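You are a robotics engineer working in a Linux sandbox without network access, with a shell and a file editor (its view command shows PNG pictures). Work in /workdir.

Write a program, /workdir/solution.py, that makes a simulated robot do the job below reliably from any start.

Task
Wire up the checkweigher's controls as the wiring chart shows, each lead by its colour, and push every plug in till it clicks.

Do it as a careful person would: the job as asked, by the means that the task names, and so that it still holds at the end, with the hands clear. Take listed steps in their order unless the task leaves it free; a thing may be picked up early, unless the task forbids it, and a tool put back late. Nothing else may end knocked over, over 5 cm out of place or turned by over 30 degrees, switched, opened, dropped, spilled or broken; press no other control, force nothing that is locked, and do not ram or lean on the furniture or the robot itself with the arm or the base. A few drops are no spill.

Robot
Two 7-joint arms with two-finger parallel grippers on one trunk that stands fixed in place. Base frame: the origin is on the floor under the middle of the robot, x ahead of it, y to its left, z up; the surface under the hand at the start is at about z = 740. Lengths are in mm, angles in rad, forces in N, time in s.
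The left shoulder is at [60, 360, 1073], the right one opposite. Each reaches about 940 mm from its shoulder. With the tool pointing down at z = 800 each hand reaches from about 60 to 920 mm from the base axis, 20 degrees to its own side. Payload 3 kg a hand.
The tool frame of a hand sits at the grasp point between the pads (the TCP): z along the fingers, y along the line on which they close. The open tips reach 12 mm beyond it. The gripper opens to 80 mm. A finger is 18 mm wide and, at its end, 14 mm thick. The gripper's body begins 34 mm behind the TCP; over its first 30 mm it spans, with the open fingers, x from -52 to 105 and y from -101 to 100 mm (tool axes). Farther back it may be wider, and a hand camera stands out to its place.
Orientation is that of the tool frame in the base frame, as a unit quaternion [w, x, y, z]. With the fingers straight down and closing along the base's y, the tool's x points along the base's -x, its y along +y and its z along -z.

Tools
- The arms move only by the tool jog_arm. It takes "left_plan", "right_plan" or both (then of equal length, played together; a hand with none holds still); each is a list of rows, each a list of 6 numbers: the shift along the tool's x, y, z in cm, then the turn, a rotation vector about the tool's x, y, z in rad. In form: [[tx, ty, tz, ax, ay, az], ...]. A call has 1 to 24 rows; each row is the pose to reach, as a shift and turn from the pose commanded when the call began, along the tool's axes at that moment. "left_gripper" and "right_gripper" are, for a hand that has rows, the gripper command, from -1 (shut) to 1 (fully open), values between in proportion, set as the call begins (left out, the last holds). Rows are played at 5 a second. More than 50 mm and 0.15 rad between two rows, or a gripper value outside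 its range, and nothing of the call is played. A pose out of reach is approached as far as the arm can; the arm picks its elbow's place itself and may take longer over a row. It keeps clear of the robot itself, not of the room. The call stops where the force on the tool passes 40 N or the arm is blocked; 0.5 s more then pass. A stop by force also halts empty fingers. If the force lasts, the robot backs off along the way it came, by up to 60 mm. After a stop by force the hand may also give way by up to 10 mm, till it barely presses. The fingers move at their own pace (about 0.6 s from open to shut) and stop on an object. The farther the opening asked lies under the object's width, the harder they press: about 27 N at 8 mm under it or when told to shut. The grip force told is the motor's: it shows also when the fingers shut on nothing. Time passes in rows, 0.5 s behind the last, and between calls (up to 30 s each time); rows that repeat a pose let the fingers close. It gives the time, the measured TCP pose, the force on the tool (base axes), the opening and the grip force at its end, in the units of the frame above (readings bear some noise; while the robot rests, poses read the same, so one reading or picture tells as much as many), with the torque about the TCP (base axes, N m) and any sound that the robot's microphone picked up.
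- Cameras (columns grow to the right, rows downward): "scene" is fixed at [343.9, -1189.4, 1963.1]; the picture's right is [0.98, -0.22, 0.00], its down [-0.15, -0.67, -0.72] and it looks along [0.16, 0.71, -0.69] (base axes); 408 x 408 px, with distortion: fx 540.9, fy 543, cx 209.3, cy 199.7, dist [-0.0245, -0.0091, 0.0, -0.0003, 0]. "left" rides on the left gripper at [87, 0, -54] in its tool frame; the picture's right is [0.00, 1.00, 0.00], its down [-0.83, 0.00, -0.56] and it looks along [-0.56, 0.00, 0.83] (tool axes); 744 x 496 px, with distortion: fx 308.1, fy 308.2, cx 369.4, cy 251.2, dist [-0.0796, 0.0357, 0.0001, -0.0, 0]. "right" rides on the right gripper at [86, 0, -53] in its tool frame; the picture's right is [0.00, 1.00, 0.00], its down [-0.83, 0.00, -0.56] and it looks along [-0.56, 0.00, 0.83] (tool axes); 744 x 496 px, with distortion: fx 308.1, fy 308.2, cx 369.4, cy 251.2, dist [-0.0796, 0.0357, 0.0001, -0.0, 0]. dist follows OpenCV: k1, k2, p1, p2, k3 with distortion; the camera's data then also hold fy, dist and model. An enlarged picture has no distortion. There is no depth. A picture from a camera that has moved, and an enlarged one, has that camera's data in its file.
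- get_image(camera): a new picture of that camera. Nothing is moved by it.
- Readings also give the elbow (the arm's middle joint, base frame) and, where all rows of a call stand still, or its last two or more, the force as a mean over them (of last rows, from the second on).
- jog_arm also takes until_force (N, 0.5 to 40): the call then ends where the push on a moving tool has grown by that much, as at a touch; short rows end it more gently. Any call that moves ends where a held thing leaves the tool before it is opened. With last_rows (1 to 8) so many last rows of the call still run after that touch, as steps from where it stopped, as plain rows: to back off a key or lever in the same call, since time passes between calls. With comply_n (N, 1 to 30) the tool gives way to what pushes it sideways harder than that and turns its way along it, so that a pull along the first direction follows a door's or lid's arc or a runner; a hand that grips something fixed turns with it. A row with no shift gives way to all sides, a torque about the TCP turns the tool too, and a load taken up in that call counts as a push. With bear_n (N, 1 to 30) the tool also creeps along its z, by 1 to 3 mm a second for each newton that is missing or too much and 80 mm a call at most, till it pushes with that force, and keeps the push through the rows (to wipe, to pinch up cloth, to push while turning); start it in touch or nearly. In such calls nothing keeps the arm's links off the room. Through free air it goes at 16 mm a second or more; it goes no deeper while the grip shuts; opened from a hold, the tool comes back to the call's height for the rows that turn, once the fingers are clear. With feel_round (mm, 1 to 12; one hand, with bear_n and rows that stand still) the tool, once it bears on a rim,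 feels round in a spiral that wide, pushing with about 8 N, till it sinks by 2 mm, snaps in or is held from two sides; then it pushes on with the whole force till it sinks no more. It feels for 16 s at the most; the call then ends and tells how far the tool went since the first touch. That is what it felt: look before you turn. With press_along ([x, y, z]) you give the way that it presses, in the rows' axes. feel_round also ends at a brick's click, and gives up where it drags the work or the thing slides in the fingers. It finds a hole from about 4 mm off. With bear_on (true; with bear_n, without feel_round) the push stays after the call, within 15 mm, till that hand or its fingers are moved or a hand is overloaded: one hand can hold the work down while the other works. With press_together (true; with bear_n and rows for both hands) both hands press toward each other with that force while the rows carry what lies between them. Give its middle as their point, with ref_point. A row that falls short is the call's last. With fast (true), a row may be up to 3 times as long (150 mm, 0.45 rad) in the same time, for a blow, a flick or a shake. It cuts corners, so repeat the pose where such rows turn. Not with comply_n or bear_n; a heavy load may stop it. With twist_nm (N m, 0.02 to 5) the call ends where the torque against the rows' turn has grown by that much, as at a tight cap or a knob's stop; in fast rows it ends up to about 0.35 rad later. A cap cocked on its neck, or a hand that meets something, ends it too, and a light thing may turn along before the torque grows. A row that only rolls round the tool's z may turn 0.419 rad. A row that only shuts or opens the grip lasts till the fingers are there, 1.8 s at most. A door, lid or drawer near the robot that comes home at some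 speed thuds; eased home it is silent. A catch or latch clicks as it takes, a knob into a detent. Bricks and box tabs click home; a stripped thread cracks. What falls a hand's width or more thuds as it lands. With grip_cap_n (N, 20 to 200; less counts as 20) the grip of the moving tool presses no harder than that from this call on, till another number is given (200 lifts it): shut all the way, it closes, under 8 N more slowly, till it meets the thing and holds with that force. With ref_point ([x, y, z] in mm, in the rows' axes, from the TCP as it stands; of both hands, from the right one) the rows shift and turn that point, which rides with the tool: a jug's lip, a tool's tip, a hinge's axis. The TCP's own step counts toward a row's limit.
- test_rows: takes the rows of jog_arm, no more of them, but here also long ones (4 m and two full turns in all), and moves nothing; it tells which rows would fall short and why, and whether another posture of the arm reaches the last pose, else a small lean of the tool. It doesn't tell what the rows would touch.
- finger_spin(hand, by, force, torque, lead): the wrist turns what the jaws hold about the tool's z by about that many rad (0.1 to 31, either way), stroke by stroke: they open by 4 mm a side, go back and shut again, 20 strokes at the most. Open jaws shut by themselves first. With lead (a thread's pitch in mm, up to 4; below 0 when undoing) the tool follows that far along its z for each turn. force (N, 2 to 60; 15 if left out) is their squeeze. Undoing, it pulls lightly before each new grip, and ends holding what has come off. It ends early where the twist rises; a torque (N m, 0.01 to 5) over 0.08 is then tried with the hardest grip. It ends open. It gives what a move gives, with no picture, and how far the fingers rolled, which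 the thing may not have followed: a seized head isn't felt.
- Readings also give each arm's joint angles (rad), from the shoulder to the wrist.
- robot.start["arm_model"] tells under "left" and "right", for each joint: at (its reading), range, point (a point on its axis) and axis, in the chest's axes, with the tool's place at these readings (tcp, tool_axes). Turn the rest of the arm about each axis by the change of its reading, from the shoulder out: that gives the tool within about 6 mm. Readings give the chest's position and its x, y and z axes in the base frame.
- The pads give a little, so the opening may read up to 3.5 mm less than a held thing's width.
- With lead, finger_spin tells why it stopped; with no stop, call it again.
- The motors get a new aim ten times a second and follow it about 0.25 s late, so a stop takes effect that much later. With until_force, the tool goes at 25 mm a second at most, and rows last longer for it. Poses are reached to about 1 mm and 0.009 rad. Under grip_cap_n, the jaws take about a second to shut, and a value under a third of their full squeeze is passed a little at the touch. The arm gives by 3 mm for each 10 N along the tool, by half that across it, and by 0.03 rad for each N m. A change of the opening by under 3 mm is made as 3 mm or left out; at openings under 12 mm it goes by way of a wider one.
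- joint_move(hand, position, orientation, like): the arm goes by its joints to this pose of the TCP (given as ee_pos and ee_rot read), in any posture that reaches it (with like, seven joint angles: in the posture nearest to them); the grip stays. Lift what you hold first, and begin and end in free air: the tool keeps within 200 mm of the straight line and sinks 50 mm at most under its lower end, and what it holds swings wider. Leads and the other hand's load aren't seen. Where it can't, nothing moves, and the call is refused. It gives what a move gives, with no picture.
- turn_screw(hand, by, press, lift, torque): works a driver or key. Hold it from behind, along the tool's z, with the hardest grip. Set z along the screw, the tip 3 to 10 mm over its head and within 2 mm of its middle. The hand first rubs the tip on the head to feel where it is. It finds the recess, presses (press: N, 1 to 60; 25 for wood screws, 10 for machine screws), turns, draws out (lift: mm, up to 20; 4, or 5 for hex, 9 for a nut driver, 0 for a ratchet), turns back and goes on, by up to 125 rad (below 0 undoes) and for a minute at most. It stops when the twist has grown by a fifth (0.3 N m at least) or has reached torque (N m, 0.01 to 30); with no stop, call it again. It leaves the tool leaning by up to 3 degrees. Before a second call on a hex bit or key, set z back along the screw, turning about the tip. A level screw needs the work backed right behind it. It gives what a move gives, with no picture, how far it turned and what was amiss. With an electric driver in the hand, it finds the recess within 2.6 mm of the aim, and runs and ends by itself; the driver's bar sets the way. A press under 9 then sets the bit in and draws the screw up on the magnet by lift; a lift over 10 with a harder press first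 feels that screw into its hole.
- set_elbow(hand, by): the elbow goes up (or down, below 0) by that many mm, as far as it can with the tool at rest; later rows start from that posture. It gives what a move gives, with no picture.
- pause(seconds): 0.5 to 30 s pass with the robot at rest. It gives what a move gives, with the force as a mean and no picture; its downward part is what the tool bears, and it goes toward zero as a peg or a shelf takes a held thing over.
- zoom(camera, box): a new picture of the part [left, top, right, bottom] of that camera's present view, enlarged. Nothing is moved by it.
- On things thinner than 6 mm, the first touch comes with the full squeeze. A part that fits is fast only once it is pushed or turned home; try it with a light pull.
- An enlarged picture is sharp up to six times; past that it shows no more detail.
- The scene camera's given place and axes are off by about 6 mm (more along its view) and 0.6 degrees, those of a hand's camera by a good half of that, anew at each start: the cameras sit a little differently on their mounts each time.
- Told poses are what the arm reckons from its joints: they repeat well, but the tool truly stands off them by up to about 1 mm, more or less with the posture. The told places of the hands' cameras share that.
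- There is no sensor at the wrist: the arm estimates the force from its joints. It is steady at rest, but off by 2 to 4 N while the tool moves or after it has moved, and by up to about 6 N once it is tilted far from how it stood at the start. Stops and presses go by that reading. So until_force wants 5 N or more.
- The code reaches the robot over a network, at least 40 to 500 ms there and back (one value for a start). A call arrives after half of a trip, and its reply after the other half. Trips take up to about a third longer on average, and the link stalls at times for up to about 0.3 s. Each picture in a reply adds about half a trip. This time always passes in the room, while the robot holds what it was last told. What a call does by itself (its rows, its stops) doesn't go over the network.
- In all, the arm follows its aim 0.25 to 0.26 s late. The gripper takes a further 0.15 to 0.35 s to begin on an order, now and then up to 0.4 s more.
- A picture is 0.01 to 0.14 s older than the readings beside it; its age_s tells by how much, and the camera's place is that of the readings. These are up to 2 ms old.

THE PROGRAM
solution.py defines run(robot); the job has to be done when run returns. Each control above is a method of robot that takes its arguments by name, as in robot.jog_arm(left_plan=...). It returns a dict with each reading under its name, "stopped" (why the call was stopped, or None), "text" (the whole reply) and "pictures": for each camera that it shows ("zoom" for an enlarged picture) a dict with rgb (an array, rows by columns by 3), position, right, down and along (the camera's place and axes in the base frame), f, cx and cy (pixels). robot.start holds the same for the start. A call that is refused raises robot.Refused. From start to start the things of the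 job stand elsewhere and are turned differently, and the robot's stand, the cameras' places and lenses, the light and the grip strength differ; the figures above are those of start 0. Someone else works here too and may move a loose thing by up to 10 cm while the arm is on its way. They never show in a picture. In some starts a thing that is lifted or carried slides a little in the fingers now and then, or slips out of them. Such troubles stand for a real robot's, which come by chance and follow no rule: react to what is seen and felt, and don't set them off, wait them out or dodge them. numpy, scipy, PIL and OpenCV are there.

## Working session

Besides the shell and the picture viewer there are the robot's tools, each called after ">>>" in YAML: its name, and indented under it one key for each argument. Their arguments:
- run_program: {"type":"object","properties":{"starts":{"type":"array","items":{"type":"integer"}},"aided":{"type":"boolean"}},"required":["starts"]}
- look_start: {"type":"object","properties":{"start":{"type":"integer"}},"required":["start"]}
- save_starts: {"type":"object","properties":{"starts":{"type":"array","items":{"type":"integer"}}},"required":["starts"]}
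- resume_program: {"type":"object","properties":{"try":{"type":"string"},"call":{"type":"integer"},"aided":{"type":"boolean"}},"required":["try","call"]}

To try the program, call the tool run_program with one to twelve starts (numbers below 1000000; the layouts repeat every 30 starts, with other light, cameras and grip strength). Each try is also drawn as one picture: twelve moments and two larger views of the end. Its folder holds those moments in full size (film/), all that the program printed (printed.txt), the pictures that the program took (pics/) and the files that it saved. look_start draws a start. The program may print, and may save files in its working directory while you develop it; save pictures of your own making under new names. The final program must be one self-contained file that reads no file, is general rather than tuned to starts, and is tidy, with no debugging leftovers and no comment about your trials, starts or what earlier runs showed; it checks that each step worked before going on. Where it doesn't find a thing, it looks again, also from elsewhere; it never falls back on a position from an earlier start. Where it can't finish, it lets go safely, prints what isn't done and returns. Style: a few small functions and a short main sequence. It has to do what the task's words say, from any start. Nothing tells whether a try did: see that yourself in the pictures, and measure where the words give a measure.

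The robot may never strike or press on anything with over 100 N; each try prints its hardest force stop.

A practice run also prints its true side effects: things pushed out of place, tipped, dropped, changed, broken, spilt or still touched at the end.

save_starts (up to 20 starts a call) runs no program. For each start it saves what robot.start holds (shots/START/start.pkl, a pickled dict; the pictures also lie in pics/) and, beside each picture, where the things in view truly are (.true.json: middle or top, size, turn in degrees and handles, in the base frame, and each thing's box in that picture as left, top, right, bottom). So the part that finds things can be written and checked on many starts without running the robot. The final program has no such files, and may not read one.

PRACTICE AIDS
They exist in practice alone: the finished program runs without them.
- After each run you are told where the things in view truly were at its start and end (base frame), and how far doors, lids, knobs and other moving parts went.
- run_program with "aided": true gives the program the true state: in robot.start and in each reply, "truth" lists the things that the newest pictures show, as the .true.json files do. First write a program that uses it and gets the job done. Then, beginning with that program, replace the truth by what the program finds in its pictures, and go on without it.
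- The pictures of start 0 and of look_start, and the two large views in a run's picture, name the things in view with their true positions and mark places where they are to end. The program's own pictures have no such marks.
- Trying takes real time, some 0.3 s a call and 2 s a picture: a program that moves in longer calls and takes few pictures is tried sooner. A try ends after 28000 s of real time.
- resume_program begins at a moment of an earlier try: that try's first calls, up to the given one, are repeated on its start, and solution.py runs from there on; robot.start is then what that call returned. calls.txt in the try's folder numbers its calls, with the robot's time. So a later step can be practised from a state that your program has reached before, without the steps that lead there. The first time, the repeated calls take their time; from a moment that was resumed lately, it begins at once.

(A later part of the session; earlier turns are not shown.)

```bash
cd /workdir; cat dev/p2.py
```

```text
# ---------------------------------------------------------------- finding the plugs

class Plug:
    """The middle of a plug's coloured body, the way its pin points, and how well a picture bore that out."""

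    def __init__(self, centre, direction, score=0.0):
        self.centre, self.direction, self.score = centre, direction, score
        self.yaw = np.degrees(np.arctan2(direction[1], direction[0]))
        self.pitch = np.degrees(np.arcsin(direction[2]))
        self.axes = np.array([direction, heading(self.yaw + 90), np.cross(direction, heading(self.yaw + 90))])

    def overlaps(self, others):
        return any((np.abs(other.axes[:2] @ (self.centre - other.centre)) < [35, 10]).all() for other in others)


def ramp(value, low, high):
    return np.clip((value - low) / (high - low), 0, 1)


def colour_masks(rgb, seen):
    """A soft mask for each lead colour in a picture of the grey table."""
    pale = seen & (rgb.min(2) > 0.65 * rgb.max(2))
    grey = np.median(rgb[pale], axis=0) if pale.any() else 160.0
    hue, saturation, value = cv2.split(cv2.cvtColor((rgb / grey).astype(np.float32), cv2.COLOR_RGB2HSV))
    vivid = ramp(saturation, 0.25, 0.55) * ramp(value, 0.08, 0.2)
    masks = {colour: vivid * ramp(np.abs((hue - middle + 180) % 360 - 180), width + 6, width)
             for colour, (middle, width) in HUES.items()}
    around = cv2.morphologyEx(cv2.blur(value * seen, (5, 5)), cv2.MORPH_CLOSE, np.ones((31, 31)))
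    masks["black"] = ramp(value / (around + 0.01), 0.66, 0.45) * (1 - np.clip(2 * sum(masks.values()), 0, 1))
    return {colour: (mask * seen).astype(np.float32) for colour, mask in masks.items()}


def colour_of(view, plug):
    """The colour of a plug's body."""
    spots = plane_grid(plug.centre, plug.axes[0], np.arange(-14.0, -6), plug.axes[1], np.arange(-3.0, 4))
    masks = colour_masks(view.rgb.astype(np.float32), np.ones(view.rgb.shape[:2], bool))
    shares = {colour: view.sample(masks[colour], spots).mean() for colour in HUES}
    return max(shares, key=shares.get) if max(shares.values()) > 0.5 else "black"


class TableMap:
    """The table in front of the rail as one view shows it: a 1 mm grid at the plugs' height, with a mask per colour."""
    AHEAD, LEFT = np.arange(-420.0, 0.0), np.arange(-700.0, 650.0)

    def __init__(self, view, rail):
        self.view, self.rail = view, rail
        grid = plane_grid(rail.point(0, 0, PLUG_Z - SOCKET_Z), rail.axes[0], self.AHEAD, rail.axes[1], self.LEFT)
        self.seen = view.shows(grid, 2) & (view.project(grid)[..., 1] < FINGER_ROW)
        self.masks = colour_masks(view.sample(view.rgb, grid).astype(np.float32), self.seen)
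        self.masks["black"][self.AHEAD > PLATE_EDGE - 6] = 0

    def cells(self, points):
        """The rows and columns of the map in which the camera sees these points."""
        eye = self.view.eye
        local = self.rail.local(eye + (points - eye) * (PLUG_Z - eye[2]) / (points[..., 2:] - eye[2]))
        return np.array([local[..., 0] - self.AHEAD[0], local[..., 1] - self.LEFT[0]])

    def likeness(self, colour, centres, yaw):
        """How well plugs at these centres would cover the colour's mask and leave their surroundings free of it."""
        axis, sight = heading(yaw), unit(centres.mean(0) - self.view.eye)
        across = unit(np.cross(axis, sight))
        end = BODY_HALF + 4.5 * abs(axis @ sight) / np.linalg.norm(np.cross(axis, sight))

        def cover(along, beside):
            spots = plane_grid(np.zeros(3), axis, np.array(along), across, np.array(beside)).reshape(-1, 3)
            return map_coordinates(self.masks[colour], self.cells(centres[:, None] + spots), order=1).mean(1)

        def free(along, beside):  # one side may lie in shadow or next to a cable
            lesser, greater = np.sort([cover(along, [-beside]), cover(along, [beside])], axis=0)
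            return 1 - 0.55 * lesser - 0.15 * greater

        body = cover(np.linspace(1.5 - end, end - 1.5, 7), [-4.8, -3, 3, 4.8])
        tail = cover(-end - np.array([3, 6, 9, 12, 18, 24]), [-1, 1])
        front = cover(end + np.array([3, 6, 14, 20, 26]), [-3, 0, 3])
        return (body ** 2 * (0.4 + 0.6 * tail) * (1 - 0.7 * front)
                * free(np.linspace(-9, 9, 5), 9) * free(-end - np.array([2, 4, 7, 10]), 6.5))

    def candidates(self, colour):
        """What looks like a loose plug of this colour, best first."""
        disc = (np.hypot(*np.mgrid[-5:6, -5:6]) <= 5).astype(np.float32)
        thick = cv2.GaussianBlur(cv2.filter2D(self.masks[colour], -1, disc / disc.sum()), (0, 0), 2)
        thick[self.AHEAD > PLATE_EDGE] = 0
        peaks = np.argwhere((thick > 0.55) & (thick == cv2.dilate(thick, np.ones((11, 11)))))
        steps, yaws = np.arange(-9.0, 10, 1.5), np.arange(-180, 180, 8)
        nearby = plane_grid(np.zeros(3), heading(0), steps, heading(90), steps).reshape(-1, 3)
        found, kept = [], []
        for i, j in peaks[np.argsort(-thick[tuple(peaks.T)])][:20]:
            spots = self.rail.point(self.AHEAD[i], self.LEFT[j], PLUG_Z - SOCKET_Z) + nearby
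            scores = np.array([self.likeness(colour, spots, yaw) for yaw in yaws])
            a, b = np.unravel_index(scores.argmax(), scores.shape)
            found.append(Plug(spots[b], heading(yaws[a]), scores[a, b]))
        for plug in sorted(found, key=lambda p: -p.score):
            if plug.score > 0.25 and all(np.linalg.norm(plug.centre - other.centre) > 13 for other in kept):
                kept.append(plug)
        return kept

    def clutter(self, plug, colour, hanging, points):
        """How much there is over these points of the table besides the plug; hanging names the leads in sockets."""
        raised = points + 33 * ramp(self.rail.local(points)[..., :1], -190, -60) * UP
        ends = [tuple(self.cells(plug.centre + s * plug.direction)[::-1].round().astype(int).tolist()) for s in (-70, 24)]
        total = 1 - map_coordinates(self.seen.astype(np.float32), self.cells(points), order=1, mode="nearest")
        for name, mask in self.masks.items():
            if name in (colour, "black"):
                mask = cv2.line(mask.copy(), *ends, 0, 22)
            total += map_coordinates(mask, self.cells(raised if name in hanging else points), order=1)
        return ramp(total, 0.3, 0.8)


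def plug_lines(*lines):
    """Lines on a plug's surface, each from one (station, radius, angle from the camera's side) to another."""
    station, radius, angle = np.linspace(*np.moveaxis(np.array(lines, float), 1, 0), 9, axis=1).transpose(2, 0, 1)
    half = np.stack([station, radius * np.sin(np.radians(angle)), radius * np.cos(np.radians(angle))], -1)
    return np.concatenate([half, half * [1, -1, 1]])


BODY_LINES = [[(-9.5, 6.9, 90), (11, 6.9, 90)], [(12, 7.4, 90), (19.5, 7.4, 90)], [(-13, 4.2, 90), (-21, 2.9, 90)],
              [(11.3, 6.9, 0), (11.3, 6.9, 65)], [(-11.3, 4.8, 90), (-10.3, 6.5, 90)]]
SLEEVE_LINES = [[(-11.3, 4.4, 0), (-11.3, 4.4, 80)], [(-21.2, 2.9, 0), (-21.2, 2.9, 90)]]
LOOSE_LINES = plug_lines(*BODY_LINES, [(20, 7.2, 0), (20, 7.2, 65)], [(22, 2.7, 90), (27, 2.7, 90)])
SEATED_LINES = plug_lines(*BODY_LINES, *SLEEVE_LINES, [(-24, 2.2, 90), (-32, 2.2, 90)])
HELD_LINES = plug_lines(*SLEEVE_LINES, [(20, 7.3, 0), (20, 7.3, 45)], [(11.3, 6.9, 0), (11.3, 6.9, 50)],
                        [(-9.6, 6.9, 75), (-9.6, 6.9, 145)])


def edge_lookup(view, blur):
    """Returns a function that tells, from 0 to 1, how well curves in space follow edges in the picture."""
    gy, gx = np.gradient(cv2.GaussianBlur(np.sqrt(view.rgb.astype(np.float32)), (0, 0), blur), axis=(0, 1))
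    tensor = np.dstack([(a * b).sum(2) for a, b in ((gx, gx), (gx, gy), (gy, gy))])
    floor = 4 * np.median(np.sqrt(tensor[..., 0] + tensor[..., 2])) + 0.06 / blur

    def lookup(curves):
        pixel = view.project(curves).astype(np.float32)
        tx, ty = np.moveaxis(unit(np.gradient(pixel, axis=-2)), -1, 0)
        values = cv2.remap(tensor, pixel.reshape(len(pixel), -1, 2), None, cv2.INTER_LINEAR)
        xx, xy, yy = np.moveaxis(values.reshape(*tx.shape, 3), -1, 0)
        across = np.sqrt(np.maximum(xx * ty ** 2 - 2 * xy * tx * ty + yy * tx ** 2, 0))
        along = np.sqrt(np.maximum(xx * tx ** 2 + 2 * xy * tx * ty + yy * ty ** 2, 0))
        return (np.maximum(across - along, 0) / (across + floor)).mean((1, 2))
    return lookup


def fit_plug(view, plug, lines, blur, spans):
    """Moves a plug till its lines lie on the picture's edges, blurred by blur (mm).

    spans tells how far it may be off (mm): ahead, sideways, sideways at its nut alone, up at its rear, up at its nut.
    """
    on_edges = edge_lookup(view, blur * view.focal[0] / ((plug.centre - view.eye) @ view.axes[:, 2]))

    def placed(shares):
        ahead, left, swing, rear_up, nut_up = (shares * spans).T
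        direction = unit(np.c_[np.full(len(shares), 30), swing, nut_up - rear_up] @ plug.axes)
        return plug.centre + np.c_[ahead - 10, left, rear_up] @ plug.axes + 10 * direction, direction

    def score(shares):
        centre, direction = placed(shares)
        side = unit(np.cross(view.eye - centre, direction))
        frames = np.stack([direction, side, np.cross(direction, side)], 1)
        return on_edges(centre[:, None, None] + lines @ frames[:, None]) - 0.05 * (shares ** 2).sum(1)

    random, free = np.random.default_rng(0), np.array(spans) > 0
    shares = random.uniform(-1, 1, (16000, 5)) * free
    for spread in (0.1, 0.07, 0.05, 0.03, 0.02, 0.01):
        scores = np.concatenate([score(part) for part in np.array_split(shares, 8)])
        best = shares[np.argsort(-scores)[:40]]
        shares = np.r_[best, np.repeat(best, 40, 0) + random.normal(0, spread, (1600, 5)) * free]
    centre, direction = placed(best[:1])
    return Plug(centre[0], direction[0], scores.max())
```

```bash
cd /workdir; cat dev/p3.py; cat dev/mk.sh
```

```text
# ---------------------------------------------------------------- the arms

class Arm:
    """One arm: the pose it was told (aim), what it last read, and its own calibration against the rail."""

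    def __init__(self, robot, side):
        self.robot, self.side, self.sign = robot, side, 1 if side == "left" else -1
        self.mount, self.rail, self.heard = np.zeros(6), None, ""
        self.note(robot.start)
        self.aim, self.aim_axes = self.start, self.start_axes = self.position, self.axes

    def note(self, reply):
        w, x, y, z = reply[self.side + "_ee_rot"]
        self.position, self.axes = np.array(reply[self.side + "_ee_pos"]), Rotation.from_quat([x, y, z, w]).as_matrix()
        self.width, self.force = reply[self.side + "_width"], np.array(reply[self.side + "_wrist_force"])
        self.joints = reply[self.side + "_joint angles"]
        self.heard += " ".join(line for line in reply["text"].splitlines() if line.startswith("heard"))

    def move(self, *poses, opening=None, step=40.0, rest=0, **options):
        """Goes in straight lines through the poses (position, axes); tells whether it got through unstopped."""
        path, (position, axes) = [], (self.aim, self.aim_axes)
        for goal, goal_axes in poses:
            turn = Rotation.from_matrix(axes.T @ goal_axes).as_rotvec()
            count = int(np.ceil(max(np.linalg.norm(goal - position) / step, np.linalg.norm(turn) / 0.13) - 1e-3))
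            path += [(position + (goal - position) * k / count, axes @ Rotation.from_rotvec(turn * k / count).as_matrix())
                     for k in range(1, count + 1)]
            position, axes = goal, goal_axes
        path += [(position, axes)] * max(rest, not path)
        if opening is not None:
            options[self.side + "_gripper"] = opening / 40 - 1
        for first in range(0, len(path), 24):
            part = path[first:first + 24]
            options[self.side + "_plan"] = [
                np.r_[(p - self.aim) @ self.aim_axes / 10, Rotation.from_matrix(self.aim_axes.T @ a).as_rotvec()].tolist()
                for p, a in part]
            reply = self.robot.jog_arm(**options)
            self.note(reply)
            if reply["stopped"] or "out of reach" in reply["text"] or np.linalg.norm(self.position - part[-1][0]) > 15:
                self.aim, self.aim_axes = self.position, self.axes
                return False
            self.aim, self.aim_axes = part[-1]
        return True

    def shift(self, by, **options):
        return self.move((self.aim + by, self.aim_axes), **options)

    def rise_to(self, height, **options):
        return self.shift(max(height - self.aim[2], 0) * UP, **options)

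    def travel(self, position, axes):
        """Brings the empty hand to rest at a pose in free air, by way of its parking place if the joints run out."""
        if not self.move((position, axes), opening=80, rest=3):
            self.park()
            self.move((position, axes), rest=3)

    def park(self):
        """Takes the hand back to its own side, and unwinds the wrist if that is at its limits."""
        place = np.array([480.0, 480.0 * self.sign, TABLE_Z + 280])
        if not (self.rise_to(TABLE_Z + 150) and self.move((place, tool_axes(0, 0)))):
            self.move((np.array([450.0, self.aim[1], TABLE_Z + 200]), tool_axes(0, LEAN)))
            with suppress(self.robot.Refused):
                self.note(self.robot.joint_move(hand=self.side, position=place.tolist(), orientation=[0, 0, 1, 0],
                                                like=list(self.robot.start[self.side + "_joint angles"])))
            self.aim, self.aim_axes = self.position, self.axes

    def grip(self, opening):
        self.move(opening=opening, rest=2)

    def holds(self):
        return 12 < self.width < 15.5

    def let_go(self, opening=25):
        """Opens the fingers and draws them out along their own length, so that they hook no cable."""
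        self.grip(opening)
        self.shift(-85 * self.aim_axes[:, 2], step=20)

    def look(self):
        return View(self.robot.get_image(camera=self.side)["pictures"][self.side], self.mount)

    def zoom(self, point, radius):
        """An enlarged view of what lies within radius (mm) of a point."""
        view = View(self.robot.start["pictures"][self.side], self.mount)
        as_at_start = self.start + self.start_axes @ ((point - self.position) @ self.axes)
        half = np.clip(radius * view.focal[0] / ((as_at_start - view.eye) @ view.axes[:, 2]), 55, 150)
        middle = np.clip(view.project(as_at_start), half, np.array(view.rgb.shape[1::-1]) - half)
        box = np.r_[middle - half, middle + half].astype(int).tolist()
        return View(self.robot.zoom(camera=self.side, box=box)["pictures"]["zoom"], self.mount)


class Arms:
    """Both arms. One works at a time, while the other waits at its side."""

    def __init__(self, robot):
        self.left, self.right = Arm(robot, "left"), Arm(robot, "right")
        self.working = self.right

    def for_work_at(self, y):
        if y * self.working.sign < -25:
            self.working.park()
            self.working = self.left if y > 0 else self.right
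        return self.working


def calibrate(arm, rail, mount):
    """Fits rail and camera to this arm's half of the rail, seen from several sides; tells whether every socket agrees."""
    inner, outer = (40, 230) if arm.side == "left" else (-60, -270)
    pictures = []
    for offset in (0, -30):
        for left, ahead, up, yaw, lean in [(inner, -70, 90, 35, 5), (inner, -90, 50, 0, LEAN),
                                           (outer, -90, 50, 0, LEAN), (outer, -70, 90, -35, 5)]:
            arm.travel(rail.point(ahead, left + offset * arm.sign, up), tool_axes(rail.yaw + yaw * arm.sign, lean))
            pictures.append(arm.look().picture)
        arm.rail, arm.mount, matched = fit_rail(pictures, rail, mount)
        fewest = min(matched.count(name) for name, left in SOCKETS.items() if left * arm.sign >= 0)
        dbg("cal", arm.side, arm.rail.origin, arm.rail.yaw, arm.mount.round(3).tolist(), len(matched), 0.0 if fewest >= 2 else 1.0)
        if fewest >= 2 and (np.abs(arm.mount) < 5 * MOUNT_SPREAD).all():
            return True
    return False


def set_up(arms):
    """Finds the rail, from several places if need be, and calibrates both arms against it; tells whether that worked."""
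    for left, height in [(60, 170), (-60, 200), (200, 200), (60, 120)]:
        arm = arms.for_work_at(100)
        arm.travel(np.array([500.0, left, TABLE_Z + height]), tool_axes(0, 18))
        found = find_rail(View(arm.look().picture))
        if found and calibrate(arm, *found) and calibrate(arms.for_work_at(-100), arm.rail, np.zeros(6)):
            return True
    return False


# ---------------------------------------------------------------- picking a plug up

def closer_look(arm, *guesses):
    """Fits a plug's outline to an enlarged picture, from each guess and either way round; in doubt it faces the rail."""
    view = arm.zoom(guesses[0].centre, 42)
    fits = [fit_plug(view, Plug(guess.centre, way * guess.direction), LOOSE_LINES, 0.4, [8, 8, 9, 0, 0])
            for guess in guesses for way in (1, -1)]
    return max(fits, key=lambda fit: fit.score + 0.03 * fit.direction @ arm.rail.axes[0])


def find_loose(arms, colour, sockets, failures):
    """Looks, from several places if need be, for a loose plug for each socket; failures make it more choosy."""
    rail, found = arms.left.rail, []
    middle = np.mean([SOCKETS[name] for name in CHART[colour]])
    for ahead, left in [(-190, 0), (-130, 70), (-130, -70), (-260, 130), (-260, -130)]:
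        arm = arms.for_work_at(rail.point(0, middle + left)[1])
        spot = arm.rail.point(ahead, middle + left, 150)
        arm.travel(np.array([max(spot[0], 440), *spot[1:]]), tool_axes(rail.yaw, 0))
        for guess in TableMap(arm.look(), arm.rail).candidates(colour)[:len(sockets) + 2]:
            if not guess.overlaps(found):
                plug = closer_look(arm, guess)
                dbg(" seen", colour, rail.local(plug.centre)[:2], plug.yaw, guess.score, plug.score)
                if not plug.overlaps(found) and plug.score + 0.2 * guess.score > 0.43 + 0.01 * failures:
                    found.append(plug)
                if len(found) == len(sockets):
                    return found
    return found


def next_move(rail, plugs, sockets):
    """Pairs plugs and sockets so that the lead stays untwisted, and picks the pair to do first."""
    lefts = [rail.local(plug.centre)[1] for plug in plugs]
    if len(plugs) == 1:
        return plugs[0], min(sockets, key=lambda name: abs(SOCKETS[name] - lefts[0]))

    def trouble(pair):
        own, other, socket = lefts[pair[0]], lefts[1 - pair[0]], SOCKETS[pair[1]]
        return abs(socket - own) + 1000 * ((socket - other) * np.sign(own - other) < 45)

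    index, name = min(zip(np.argsort(lefts), sorted(sockets, key=SOCKETS.get)), key=trouble)
    return plugs[index], name


def hand_clear(rail, positions, axes):
    """Whether the hand's body, with its TCP at these positions, stays off the devices and the plugs in them."""
    corners = np.array([(x, y, -37) for x in (-23, 23) for y in (-102, -50, 0, 50, 102)] + [(-52, -18, -48), (-52, 18, -48)])
    ahead, _, up = np.moveaxis(rail.local(positions[..., None, :] + corners @ axes.T), -1, 0)
    return ((ahead < -44) | ((ahead < -2) & (up > 10))).all(-1)


def way_in(table, plug, colour, hanging, yaw, opening, tried):
    """The fingers' way to the plug: down at a spot free of cables, sideways into line with it, then along it.

    Cables that lie over or beside the plug are so pushed aside, not caught between the fingers.
    """
    along, across, reach = heading(yaw), heading(yaw + 90), int(opening / 2 + 15)
    grip = np.array([*(plug.centre - 2 * along)[:2], GRIP_Z])
    clutter = table.clutter(plug, colour, hanging,
                            plane_grid(plug.centre, along, np.arange(-70.0, 106), across, np.arange(-125.0, 126)))
    covered = cv2.matchTemplate(clutter.astype(np.float32), np.ones((36, 2 * reach + 1), np.float32), cv2.TM_CCORR)
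    ahead, left = np.mgrid[-50:91, reach - 125:126 - reach]
    in_line = grip + ahead[..., None] * along
    spots = in_line + left[..., None] * across
    # A cable pushed away from the rail soon comes taut, so spots ahead of the plug cost more than those behind it.
    cost = 2 * np.maximum(covered - 25, 0) + np.abs(left) + np.maximum(1.1 * ahead, -0.7 * ahead)
    # Stepping over the plug or its own cable sweeps only what hangs high, as cables do close to the rail.
    steps_over = (np.abs(left) > np.where(ahead < -25, 8, 3)) & (ahead < 40)
    cost += steps_over * (30 + 1.5 * np.maximum(-105 - table.rail.local(spots)[..., 0], 0) + np.maximum(-ahead, 0))
    cost += sum(70 * (np.linalg.norm((spots - spot)[..., :2], axis=-1) < 15) for spot in tried)
    for points in (spots, in_line):
        cost[table.rail.local(points)[..., 0] > max(-60, table.rail.local(grip)[0] + 3)] = np.inf
        cost[~hand_clear(table.rail, points, tool_axes(yaw, LEAN))] = np.inf
    best = np.unravel_index(cost.argmin(), cost.shape)
    dbg("  entry", ahead[best], left[best], "covered", covered[50, 125 - reach], "->", covered[best])
    low = (2 if ahead[best] > 0 else 5) * UP
    level = 17 * UP if steps_over[best] else low
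    return [spots[best] + level, in_line[best] + level, in_line[best] + low, grip + low, grip]


def pick(arm, plug, colour, hanging, tried):
    """Takes the plug by its body and lifts it; tells whether it is in the fingers. Notes failed ways in tried."""
    yaw, aside = np.clip(plug.yaw, -60, 60), (0, 25, -25)[len(tried) % 3]
    arm.travel(plug.centre + 15 * heading(yaw) + aside * heading(yaw + 90) + 130 * UP, tool_axes(yaw, 0))
    table = TableMap(arm.look(), arm.rail)
    plug = closer_look(arm, plug, *[p for p in table.candidates(colour) if np.linalg.norm(p.centre - plug.centre) < 14])
    dbg("  close", arm.rail.local(plug.centre)[:2], plug.yaw, plug.score)
    yaws = [plug.yaw - np.sign(plug.yaw) * less for less in (0, 10, 20, 30, 40)]
    yaws = [y for y in yaws if abs(y) < 80 and hand_clear(arm.rail, plug.centre + (GRIP_Z - PLUG_Z) * UP, tool_axes(y, LEAN))]
    if plug.score < 0.28 or not yaws:
        tried.append(plug.centre)
        return False
    axes, opening = tool_axes(yaws[0], LEAN), 23 + 0.55 * abs(yaws[0] - plug.yaw)
    way = way_in(table, plug, colour, hanging, yaws[0], opening, tried)
    arm.move(*[(np.array([*way[0][:2], z]), axes) for z in (TABLE_Z + 100, TABLE_Z + 45)], opening=opening, step=25)
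    if arm.move(*[(point, axes) for point in way[:-1]], step=4, until_force=7):
        arm.move((way[-1], axes), step=2, until_force=7)
    if np.linalg.norm((arm.position - way[-1])[:2]) < 5 and arm.position[2] < GRIP_Z + 11:
        arm.grip(0)
    dbg("  grasp", arm.position - way[-1], arm.width, arm.force)
    if not arm.holds():
        tried.append(way[0])
        arm.let_go(opening)
        return False
    # Out the same way but further back, which draws the plug's nose from under any cable before it is lifted.
    low, back = arm.aim[2] + 4, -22 * heading(yaws[0])
    arm.move(*[(np.array([*point[:2], z]), axes) for point, z in
               [(way[-1], low), (way[1] + back, low), (way[0] + back, low), (way[0] + back, low + 16)]], step=8)
    arm.rise_to(CARRY_Z, step=15)
    return True


def put_down(arm, spot, socket):
    """Lays a held plug on the table near spot, a little towards its socket, and lets go."""
    if arm.width > 3:
        ahead, left, _ = arm.rail.local(spot)
        place = arm.rail.point(np.clip(ahead, -170, -95), left + np.clip(SOCKETS[socket] - left, -15, 15), -SOCKET_Z)
        axes = tool_axes(arm.rail.yaw, LEAN)
        arm.rise_to(CARRY_Z, step=15)
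        arm.move((place + CARRY_Z * UP, axes), (place + (GRIP_Z + 22) * UP, axes), step=15)
        arm.move((place + (GRIP_Z + 1) * UP, axes), step=3, until_force=7)
    arm.let_go()


# ---------------------------------------------------------------- plugging in

def held_plug(arm, colour):
    """The plug in the fingers as the hand's camera sees it, or None if it is the wrong one or sits too badly."""
    expected = Plug(arm.position + 2 * arm.rail.axes[0] - (GRIP_Z - PLUG_Z) * UP, arm.rail.axes[0])
    view = arm.zoom(expected.centre, 22)
    plug = fit_plug(view, expected, HELD_LINES, 0.16, [7, 3, 0, 8, 8])
    ahead, _, up = expected.axes @ (plug.centre - expected.centre)
    dbg("  held", expected.axes @ (plug.centre - expected.centre), plug.pitch, plug.score, arm.width, colour_of(view, plug))
    sits_well = plug.score > 0.3 and abs(ahead) < 6.5 and -3 < up < 6 and abs(plug.pitch) < 8
    return plug if sits_well and colour_of(view, plug) == colour else None


def leave_seated(arm):
    """Takes the push off a seated plug and lets go of it."""
    into = arm.rail.axes[0]
    arm.shift(((arm.position - arm.aim) @ into + 1) * into, step=5)
    arm.let_go()


def carry(arm, name):
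    """Brings the held plug in front of a socket; a wrist that could flip over on the way goes with a steeper hand."""
    goal, way = arm.rail.point(-56, SOCKETS[name], CARRY_Z - SOCKET_Z), []
    if arm.joints[4] > 1.5 and 0 < arm.joints[5] < 0.3:
        yaw = np.degrees(np.arctan2(arm.aim_axes[1, 2], arm.aim_axes[0, 2]))
        way = [(arm.aim + share * (goal - arm.aim), tool_axes(yaw + share * (arm.rail.yaw - yaw), 5)) for share in (1 / 3, 2 / 3)]
        dbg("   ! steep route", arm.joints)
    return arm.move(*way, (goal, tool_axes(arm.rail.yaw, LEAN)), step=20, rest=3)


def plug_in(arm, colour, name):
    """Carries the held plug to the socket and pushes it in; tells whether it clicked."""
    rail, into = arm.rail, arm.rail.axes[0]
    for up in (0, 0, 1.5, -1.5):
        plug = carry(arm, name) and arm.holds() and held_plug(arm, colour)
        if not plug:
            return False
        tip = (plug.centre + PIN_TIP * plug.direction - arm.position) @ arm.axes
        axes, mouth = tool_axes(rail.yaw, LEAN - plug.pitch), rail.point(0, SOCKETS[name], up)
        if not arm.move(*[(mouth - back * into - axes @ tip, axes) for back in (16, 5)], step=10, rest=2):
            return False
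        arm.shift(mouth - 3.5 * into - (arm.position + arm.axes @ tip), step=3)
        arm.heard = ""
        dbg("  before", rail.local(arm.position + arm.axes @ tip) - [0, SOCKETS[name], 0], arm.force)
        for depth in (20, 4, 4):
            unstopped = arm.shift(depth * into, step=3, rest=1)
            dbg("  push", rail.local(arm.position + arm.axes @ tip) - [0, SOCKETS[name], 0], arm.force, arm.width, arm.heard)
            if "snap" in arm.heard:
                leave_seated(arm)
                return True
            if not unstopped or arm.force @ into < -28:
                break
        arm.move((mouth - 16 * into - axes @ tip, axes), step=6)
    return False


def wire_lead(arms, colour, wired):
    """Plugs in whichever ends of this lead are still loose, and adds their sockets to wired."""
    tried = []
    for _ in range(8):
        sockets = [name for name in CHART[colour] if name not in wired]
        plugs = sockets and find_loose(arms, colour, sockets, len(tried))
        if not plugs:
            return
        plug, socket = next_move(arms.left.rail, plugs, sockets)
        arm = arms.for_work_at((plug.centre[1] + arms.left.rail.socket(socket)[1]) / 2)
        dbg(colour, socket, arm.side)
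        if pick(arm, plug, colour, {COLOURS[name] for name in wired}, tried):
            spot = arm.aim
            if plug_in(arm, colour, socket):
                wired.add(socket)
                tried.clear()
            else:
                put_down(arm, spot, socket)


# ---------------------------------------------------------------- checking

def seated_plug(arm, name):
    """The plug in this socket as seen from above, or None if there is none of the right colour."""
    rail = arm.rail
    expected = Plug(rail.point(SEATED - 1, SOCKETS[name]), rail.axes[0])
    for ahead, left, up in [(-30, 0, 105), (-50, 25 * arm.sign, 90)]:
        arm.travel(rail.point(ahead, SOCKETS[name] + left, up), tool_axes(rail.yaw, 0))
        view = arm.zoom(expected.centre, 36)
        plug = fit_plug(view, expected, SEATED_LINES, 0.3, [8, 4, 5, 0, 0])
        dbg(" check", name, rail.local(plug.centre) - [SEATED, SOCKETS[name], 0], plug.yaw, plug.score, colour_of(view, plug))
        if plug.score > 0.285 and colour_of(view, plug) == COLOURS[name]:
            return plug
    return None


def push_home(arm, name, gap):
    """Takes the plug that stands gap (mm) out of a socket and pushes it in; tells whether it was felt at its stop."""
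    into, axes = arm.rail.axes[0], tool_axes(arm.rail.yaw, LEAN)
    grip = arm.rail.point(SEATED - gap - 3, SOCKETS[name], GRIP_Z - PLUG_Z)
    arm.move((grip + 55 * UP - 8 * into, axes), (grip + 22 * UP, axes), opening=25, step=20)
    if arm.move((grip, axes), step=4, until_force=8):
        arm.grip(0)
    if arm.holds():
        arm.shift((gap + 7) * into, step=3, rest=1)
    home = arm.holds() and arm.force @ into < -12 and (arm.position - grip) @ into > gap - 3
    dbg("   ! pushed again", name, gap, home, (arm.position - grip) @ into, arm.force, arm.width)
    leave_seated(arm)
    return home


def is_home(arms, name, clicked):
    """Looks whether the socket's plug is straight and fully in; where that is in doubt, it is pushed once more."""
    arm = arms.for_work_at(arms.left.rail.socket(name)[1])
    plug = seated_plug(arm, name)
    if not plug:
        return clicked and push_home(arm, name, 0)
    gap = SEATED - arm.rail.local(plug.centre)[0]
    return (clicked and gap < 1.1 and abs(plug.yaw - arm.rail.yaw) < 1.8) or push_home(arm, name, gap)


def wire_all(arms, wired):
    """Wires every lead, then checks every socket, and goes over it again while one is amiss."""
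    for _ in range(3):
        for colour in CHART:
            wire_lead(arms, colour, wired)
        for name in sorted(SOCKETS, key=SOCKETS.get):
            if is_home(arms, name, name in wired):
                wired.add(name)
            else:
                wired.discard(name)
        if len(wired) == len(SOCKETS):
            return


def run(robot):
    arms, wired = Arms(robot), set()
    try:
        if set_up(arms):
            wire_all(arms, wired)
        else:
            print("The rail's sockets could not be located.")
        arms.working.park()
    except robot.Refused as refusal:
        print("The robot refused a move:", refusal)
        arms.working.let_go()
    for name, colour in COLOURS.items():
        if name not in wired:
            print(f"Not done: the {colour} lead is not plugged into {name}.")
cd /workdir && cat dev/p1.py dev/p2.py dev/p3.py dev/rec.py > solution.py && python3 -c "import ast;ast.parse(open('solution.py').read())"
```

```bash
cd /workdir; python3 dev/sm.py 23 | sed -n '100,200p'; cat dev/lg.py; cat dev/pics.py; ls runs/023_start68 | head -30
```

```text
#195    ! [] stopped in row 5 (right hand): the force on the tool changed by as much as was asked; the commanded pose now lies on the row's line, as f  < red belt encoder right >
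#203   entry -16 0 covered 104.33 -> 21.39  < red belt encoder right >
#207   grasp [0.1 0.5 0.4] 13.60 [-2.8 0.0 6.1]  < red belt encoder right >
#211   held [0.7 1.0 1.3] 11.97 0.35 13.60 red  < red belt encoder right >
#237    ! []  OUT OF REACH  < red belt encoder right >
#239    ! []  OUT OF REACH  < red belt encoder right >
#276   held [1.2 1.3 -0.1] 0.60 0.51 13.60 black  < black port 5 right >
#298  check port 2 [-1.1 0.4 0.0] -0.43 0.49 yellow  <  >
#304  check photo eye [-1.2 -0.0 0.0] 0.81 0.50 yellow  <  >
#308    ! pushed again photo eye 1.22 True -0.12 [-23.7 -0.2 5.5] 13.30  < black port 5 right >
===== 023_start69 #273 
#37   held [-1.3 1.1 -0.5] 1.79 0.57 13.30 blue  < blue reject valve right >
#121   held [-0.1 1.1 0.2] -0.09 0.56 13.30 yellow  < yellow photo eye left >
#141   held [-0.4 1.1 0.2] -0.16 0.56 13.30 yellow  < yellow port 2 left >
#156   entry 40 -6 covered 169.02 -> 14.63  < red belt encoder right >
#164   held [-7.5 0.9 -1.3] 2.45 0.53 13.30 red  < red belt encoder right >
#176   entry 10 0 covered 131.70 -> 21.91  < red belt encoder right >
#204   held [0.1 0.9 1.2] -3.29 0.58 12.90 red  < red port 3 right >
#245   held [-0.2 1.3 -0.6] 0.20 0.55 13.30 black  < black port 5 right >
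===== 023_start70 #253 
#133   entry -33 0 covered 160.81 -> 25.18  < yellow port 2 left >
#217   entry -11 -3 covered 95.04 -> 23.39  < black port 5 right >
===== 023_start71 #255 
#37   held [-0.3 1.2 0.2] 0.65 0.57 13.40 blue  < blue reject valve right >
#92   entry 14 -3 covered 180.68 -> 23.96  < green load cell left >
#100   held [-0.1 1.2 -0.2] -0.46 0.56 13.40 green  < green load cell left >
#121   held [-0.8 1.1 0.2] -0.10 0.58 13.40 yellow  < yellow port 2 left >
#164   held [-1.2 1.2 2.9] -5.92 0.53 13.60 red  < red port 3 right >
#184   held [0.3 1.4 0.2] 0.20 0.56 13.40 red  < red belt encoder right >
#199   entry 0 19 covered 157.08 -> 17.55  < black port 5 right >
#207   held [0.9 1.1 0.2] 1.34 0.48 13.40 black  < black port 5 right >
#219   entry 2 -25 covered 187.48 -> 24.92  < black warning beacon right >
#227   held [1.4 1.3 -0.5] 0.37 0.50 13.60 black  < black warning beacon right >
===== 023_start72 #253 
#29   entry 14 3 covered 117.82 -> 23.26  < blue reject valve right >
#133   entry -26 6 covered 148.27 -> 20.64  < yellow port 2 left >
#156   entry -35 -8 covered 155.03 -> 23.69  < red belt encoder right >
#217   entry -7 0 covered 178.21 -> 21.10  < black port 5 right >
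import pickle,sys,glob,re,numpy as np,cv2
def folder(n):
    a,_,b=str(n).partition(':')
    return glob.glob(f'/workdir/runs/{int(a):03d}_start{b or "*"}')[0]
def load(n):
    l=pickle.load(open(folder(n)+'/log.pkl','rb'))
    for _,_,r in l:
        for p in (r.get('pictures') or {}).values():
            if p['rgb'].ndim<3: p['rgb']=cv2.imdecode(p['rgb'],1)
    return l
def cal(n):
    out={}
    for t in open(folder(n)+'/dbg.txt'):
        m=re.match(r'#\d+ cal (\w+) \[(\S+) (\S+) \S+\] (\S+) (\[.*\])',t)
        if m: out[m[1]]=((float(m[2]),float(m[3]),float(m[4])),np.array(eval(m[5])))
    return out
if __name__=='__main__':
    l=load(sys.argv[1])
    for i in range(int(sys.argv[2]),int(sys.argv[3])+1):
        n,kw,r=l[i]
        s='left' if 'left_plan' in kw else 'right'
        if n=='jog_arm':
            print(i,r['time'],len(kw[s+'_plan']),{k:v for k,v in kw.items() if 'plan' not in k},r[s+'_ee_pos'],r[s+'_wrist_force'],r[s+'_width'],(r['stopped'] or '')[:90],[t for t in r['text'].splitlines() if t.startswith('heard')],
              [(t['centre'],t['yaw'],t['tilt']) for t in r.get('truth',[]) if len(sys.argv)>4 and t['name']==sys.argv[4]+' plug'])
        else: print(i,n,kw)
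# python3 dev/pics.py RUN:START i j k ... : pictures of these calls, upright
import sys; sys.path.insert(0,'dev')
from lg import *
l=load(sys.argv[1]); ims=[]
for i in map(int,sys.argv[2:]):
    im=list(l[i][2]['pictures'].values())[0]['rgb'][::-1,::-1]
    im=cv2.resize(im,None,fx=440/im.shape[0],fy=440/im.shape[0],interpolation=cv2.INTER_AREA); cv2.putText(im,str(i),(5,20),0,.7,(255,0,255),2); ims.append(im)
rows=[[]]
for im in ims:
    if sum(x.shape[1] for x in rows[-1])+im.shape[1]>1800: rows.append([])
    rows[-1].append(im)
rows=[np.hstack(r) for r in rows]; W=max(r.shape[1] for r in rows)
cv2.imwrite('v/a.png',np.vstack([np.pad(r,((0,0),(0,W-r.shape[1]),(0,0))) for r in rows])[...,::-1])
calls.txt
dbg.txt
film
film.png
log.pkl
pics
printed.txt
solution.py
```

```bash
cd /workdir; python3 dev/lg.py 23:68 170 240 | cut -c1-260
```

```text
170 287.6 5 {} [657.8, 30.5, 865.8] [0.1, 0.2, 1.6] 25.5  [] []
171 289.9 9 {'right_gripper': 1.0} [519.4, -103.5, 930.2] [1.7, -0.3, 1.2] 80.0  [] []
172 get_image {'camera': 'right'}
173 zoom {'camera': 'right', 'box': [306, 183, 416, 293]}
174 293.6 6 {'right_gripper': 1.0} [590.6, -115.7, 877.4] [-0.6, 1.1, 1.4] 80.0  [] []
175 get_image {'camera': 'right'}
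176 zoom {'camera': 'right', 'box': [305, 116, 437, 248]}
177 298.6 7 {'right_gripper': np.float64(-0.42500000000000004)} [550.8, -98.5, 785.4] [-0.3, -0.8, 1.0] 22.6  [] []
178 302.4 16 {'until_force': 7} [574.9, -111.2, 760.9] [0.0, -1.7, 0.8] 22.6  [] []
179 303.6 3 {'until_force': 7} [574.8, -111.2, 756.2] [0.0, -1.1, 1.3] 22.6  [] []
180 305.0 2 {'right_gripper': -1.0} [574.7, -111.1, 756.5] [1.0, -1.2, 1.9] 13.3  [] []
181 307.6 10 {} [529.1, -94.8, 776.8] [0.7, -1.2, 1.2] 13.3  [] []
182 308.7 3 {} [528.8, -94.3, 818.7] [1.0, 0.2, -0.1] 13.3  [] []
183 311.9 13 {} [653.1, -239.0, 819.0] [0.3, -1.5, 0.5] 13.3  [] []
184 zoom {'camera': 'right', 'box': [306, 292, 438, 424]}
185 314.7 8 {} [666.9, -240.7, 782.7] [-15.5, -3.5, -2.1] 13.3  [] []
186 315.9 3 {} [671.9, -239.6, 783.8] [-18.1, -6.6, -5.5] 13.3  [] []
187 318.1 8 {} [691.9, -236.6, 785.4] [-19.7, -2.6, -3.3] 13.6  [] []
188 319.3 3 {} [693.1, -236.6, 784.9] [-27.4, -3.5, -1.4] 13.6  [] []
189 320.5 3 {} [695.9, -235.6, 785.0] [-4.8, -0.8, 1.2] 13.6 stopped in row 3 (right hand): the force on the tool passed its limit at 40 N (the reading [] []
190 322.2 6 {} [662.2, -239.8, 785.6] [1.9, -1.2, 1.7] 13.6  [] []
191 323.9 5 {} [653.8, -239.2, 818.1] [0.0, -0.4, 1.0] 13.6  [] []
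192 zoom {'camera': 'right', 'box': [306, 292, 438, 424]}
193 325.3 1 {} [653.8, -239.2, 818.0] [-0.1, -0.5, 0.9] 13.6  [] []
194 328.9 15 {} [539.6, -109.8, 778.1] [2.2, -1.1, 4.6] 13.6  [] []
195 330.5 7 {'until_force': 7} [539.2, -109.5, 771.0] [2.2, 0.4, 6.6] 13.6 stopped in row 5 (right hand): the force on the tool changed by as much as was asked; the  [] []
196 332.5 2 {'right_gripper': -0.375} [539.1, -108.9, 771.0] [-0.4, -1.8, 2.9] 24.6  [] []
197 334.1 5 {} [503.2, -111.0, 846.9] [2.7, -0.5, 0.1] 24.6  [] []
198 336.1 7 {'right_gripper': 1.0} [518.4, -102.9, 928.1] [-0.8, -0.5, -1.5] 80.0  [] []
199 get_image {'camera': 'right'}
200 zoom {'camera': 'right', 'box': [283, 162, 393, 272]}
201 340.0 8 {'right_gripper': 1.0} [566.9, -123.1, 876.1] [1.5, 0.3, 0.3] 80.0  [] []
202 get_image {'camera': 'right'}
203 zoom {'camera': 'right', 'box': [305, 117, 438, 250]}
204 344.7 7 {'right_gripper': np.float64(-0.42500000000000004)} [540.8, -141.1, 784.1] [0.2, -0.1, 3.2] 23.5  [] []
205 347.5 11 {'until_force': 7} [553.3, -130.8, 759.2] [1.0, -1.9, 0.8] 23.5  [] []
206 348.6 3 {'until_force': 7} [553.3, -131.2, 756.4] [0.3, -1.8, 5.9] 23.5  [] []
207 350.0 2 {'right_gripper': -1.0} [552.6, -130.3, 756.1] [-2.8, 0.0, 6.1] 13.6  [] []
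208 352.2 8 {} [523.6, -155.2, 774.5] [1.0, -1.0, -0.1] 13.6  [] []
209 353.4 3 {} [523.1, -155.4, 817.1] [0.8, -1.2, -0.8] 13.6  [] []
210 356.2 11 {} [653.4, -238.0, 818.1] [0.1, -1.5, 1.8] 13.6  [] []
211 zoom {'camera': 'right', 'box': [306, 292, 438, 424]}
212 357.7 1 {} [653.4, -238.0, 818.1] [0.0, -1.5, 1.9] 13.6  [] []
213 360.7 12 {} [539.7, -170.4, 776.4] [0.7, -1.4, 1.6] 13.3  [] []
214 362.6 7 {'until_force': 7} [539.2, -170.6, 755.9] [0.3, 0.1, 2.4] 13.6  [] []
215 363.8 2 {'right_gripper': -0.375} [539.1, -170.6, 756.0] [1.1, 0.2, 0.9] 25.5  [] []
216 365.4 5 {} [502.4, -169.4, 832.7] [0.9, -1.8, 1.5] 25.5  [] []
217 367.4 7 {'right_gripper': 1.0} [518.4, -102.8, 928.8] [1.7, -1.8, -1.0] 80.0  [] []
218 get_image {'camera': 'right'}
219 zoom {'camera': 'right', 'box': [230, 167, 340, 277]}
220 371.1 6 {'right_gripper': 1.0} [574.7, -173.0, 876.6] [1.5, -0.8, 1.0] 80.0  [] []
221 get_image {'camera': 'right'}
222 zoom {'camera': 'right', 'box': [305, 118, 437, 250]}
223 376.3 7 {'right_gripper': np.float64(-0.42500000000000004)} [559.1, -179.0, 784.0] [0.5, -1.4, 1.3] 23.5  [] []
224 378.3 7 {'until_force': 7} [559.1, -179.4, 759.9] [1.0, -2.0, -0.2] 23.5  [] []
225 379.5 3 {'until_force': 7} [559.1, -179.3, 755.3] [1.3, -0.3, 2.1] 23.5  [] []
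226 380.9 2 {'right_gripper': -1.0} [559.1, -179.3, 755.5] [1.3, -0.1, 2.5] 13.3  [] []
227 382.7 6 {} [538.5, -187.9, 774.4] [1.9, -1.2, 0.0] 13.3  [] []
228 383.9 3 {} [538.5, -187.3, 817.4] [2.3, -1.2, 1.2] 13.3  [] []
229 386.4 10 {} [653.0, -238.7, 817.7] [0.2, -1.6, -0.2] 13.3  [] []
230 zoom {'camera': 'right', 'box': [306, 292, 438, 424]}
231 389.3 8 {} [673.7, -239.9, 788.3] [0.5, -2.3, 1.5] 13.3  [] []
232 390.1 1 {} [674.8, -239.5, 788.0] [0.3, -2.4, 1.3] 13.3  [] []
233 392.3 8 {} [688.2, -239.0, 788.4] [-17.4, -1.4, 4.0] 13.3  ['heard: snap'] []
234 393.2 2 {} [688.1, -239.1, 788.2] [-2.3, 0.5, 0.4] 13.3  [] []
235 394.4 2 {'right_gripper': -0.375} [689.1, -239.6, 788.8] [1.3, -2.2, 1.2] 25.5  [] []
236 396.0 5 {} [654.0, -238.1, 865.1] [0.9, -1.2, -0.1] 25.5  [] []
237 397.2 7 {'right_gripper': 1.0} [616.5, -225.2, 881.5] [0.3, -1.0, 1.3] 80.0  [] []
238 398.2 1 {} [615.4, -225.6, 889.1] [0.4, -1.6, 1.4] 80.0  [] []
239 399.1 8 {} [610.8, -233.5, 892.3] [0.7, -1.1, 1.3] 80.0  [] []
240 400.8 5 {} [450.3, -235.1, 940.2] [0.2, -1.6, 1.5] 80.0  [] []
```

```bash
cd /workdir; python3 dev/pics.py 23:68 175 176 184 192 199 202 203 211 230; grep -n -A12 "^#176" runs/023_start68/dbg.txt | head -40
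```

```text
65:#176   close [-132.6 -142.7] -10.84 0.56
66:#176   entry -26 8 covered 154.36 -> 30.26
67-#180   grasp [0.1 -0.4 0.8] 13.30 [1.0 -1.2 1.9]
68-#184   held [0.4 0.5 2.5] -6.20 0.49 13.30 red
69-#186   before [-5.4 -1.0 -2.0] [-18.1 -6.6 -5.5]
70-#187   push [14.6 2.4 -0.2] [-19.7 -2.6 -3.3] 13.60 
71-#188   push [15.8 2.3 -0.9] [-27.4 -3.5 -1.4] 13.60 
72-#189    ! [] stopped in row 3 (right hand): the force on the tool passed its limit at 40 N (the readings are from after the stop); the commanded pose is now the measured one 
73-#189   push [18.6 3.3 -0.8] [-4.8 -0.8 1.2] 13.60 
74-#192   held [0.8 -0.1 2.5] -9.03 0.32 13.60 red
75-#195    ! [] stopped in row 5 (right hand): the force on the tool changed by as much as was asked; the commanded pose now lies on the row's line, as far along as the tool got 
76-#200  seen red [-154.9 -161.7] 32.07 0.91 0.55
77-#200 red belt encoder right
78-#203   close [-155.2 -161.1] 40.05 0.52
```

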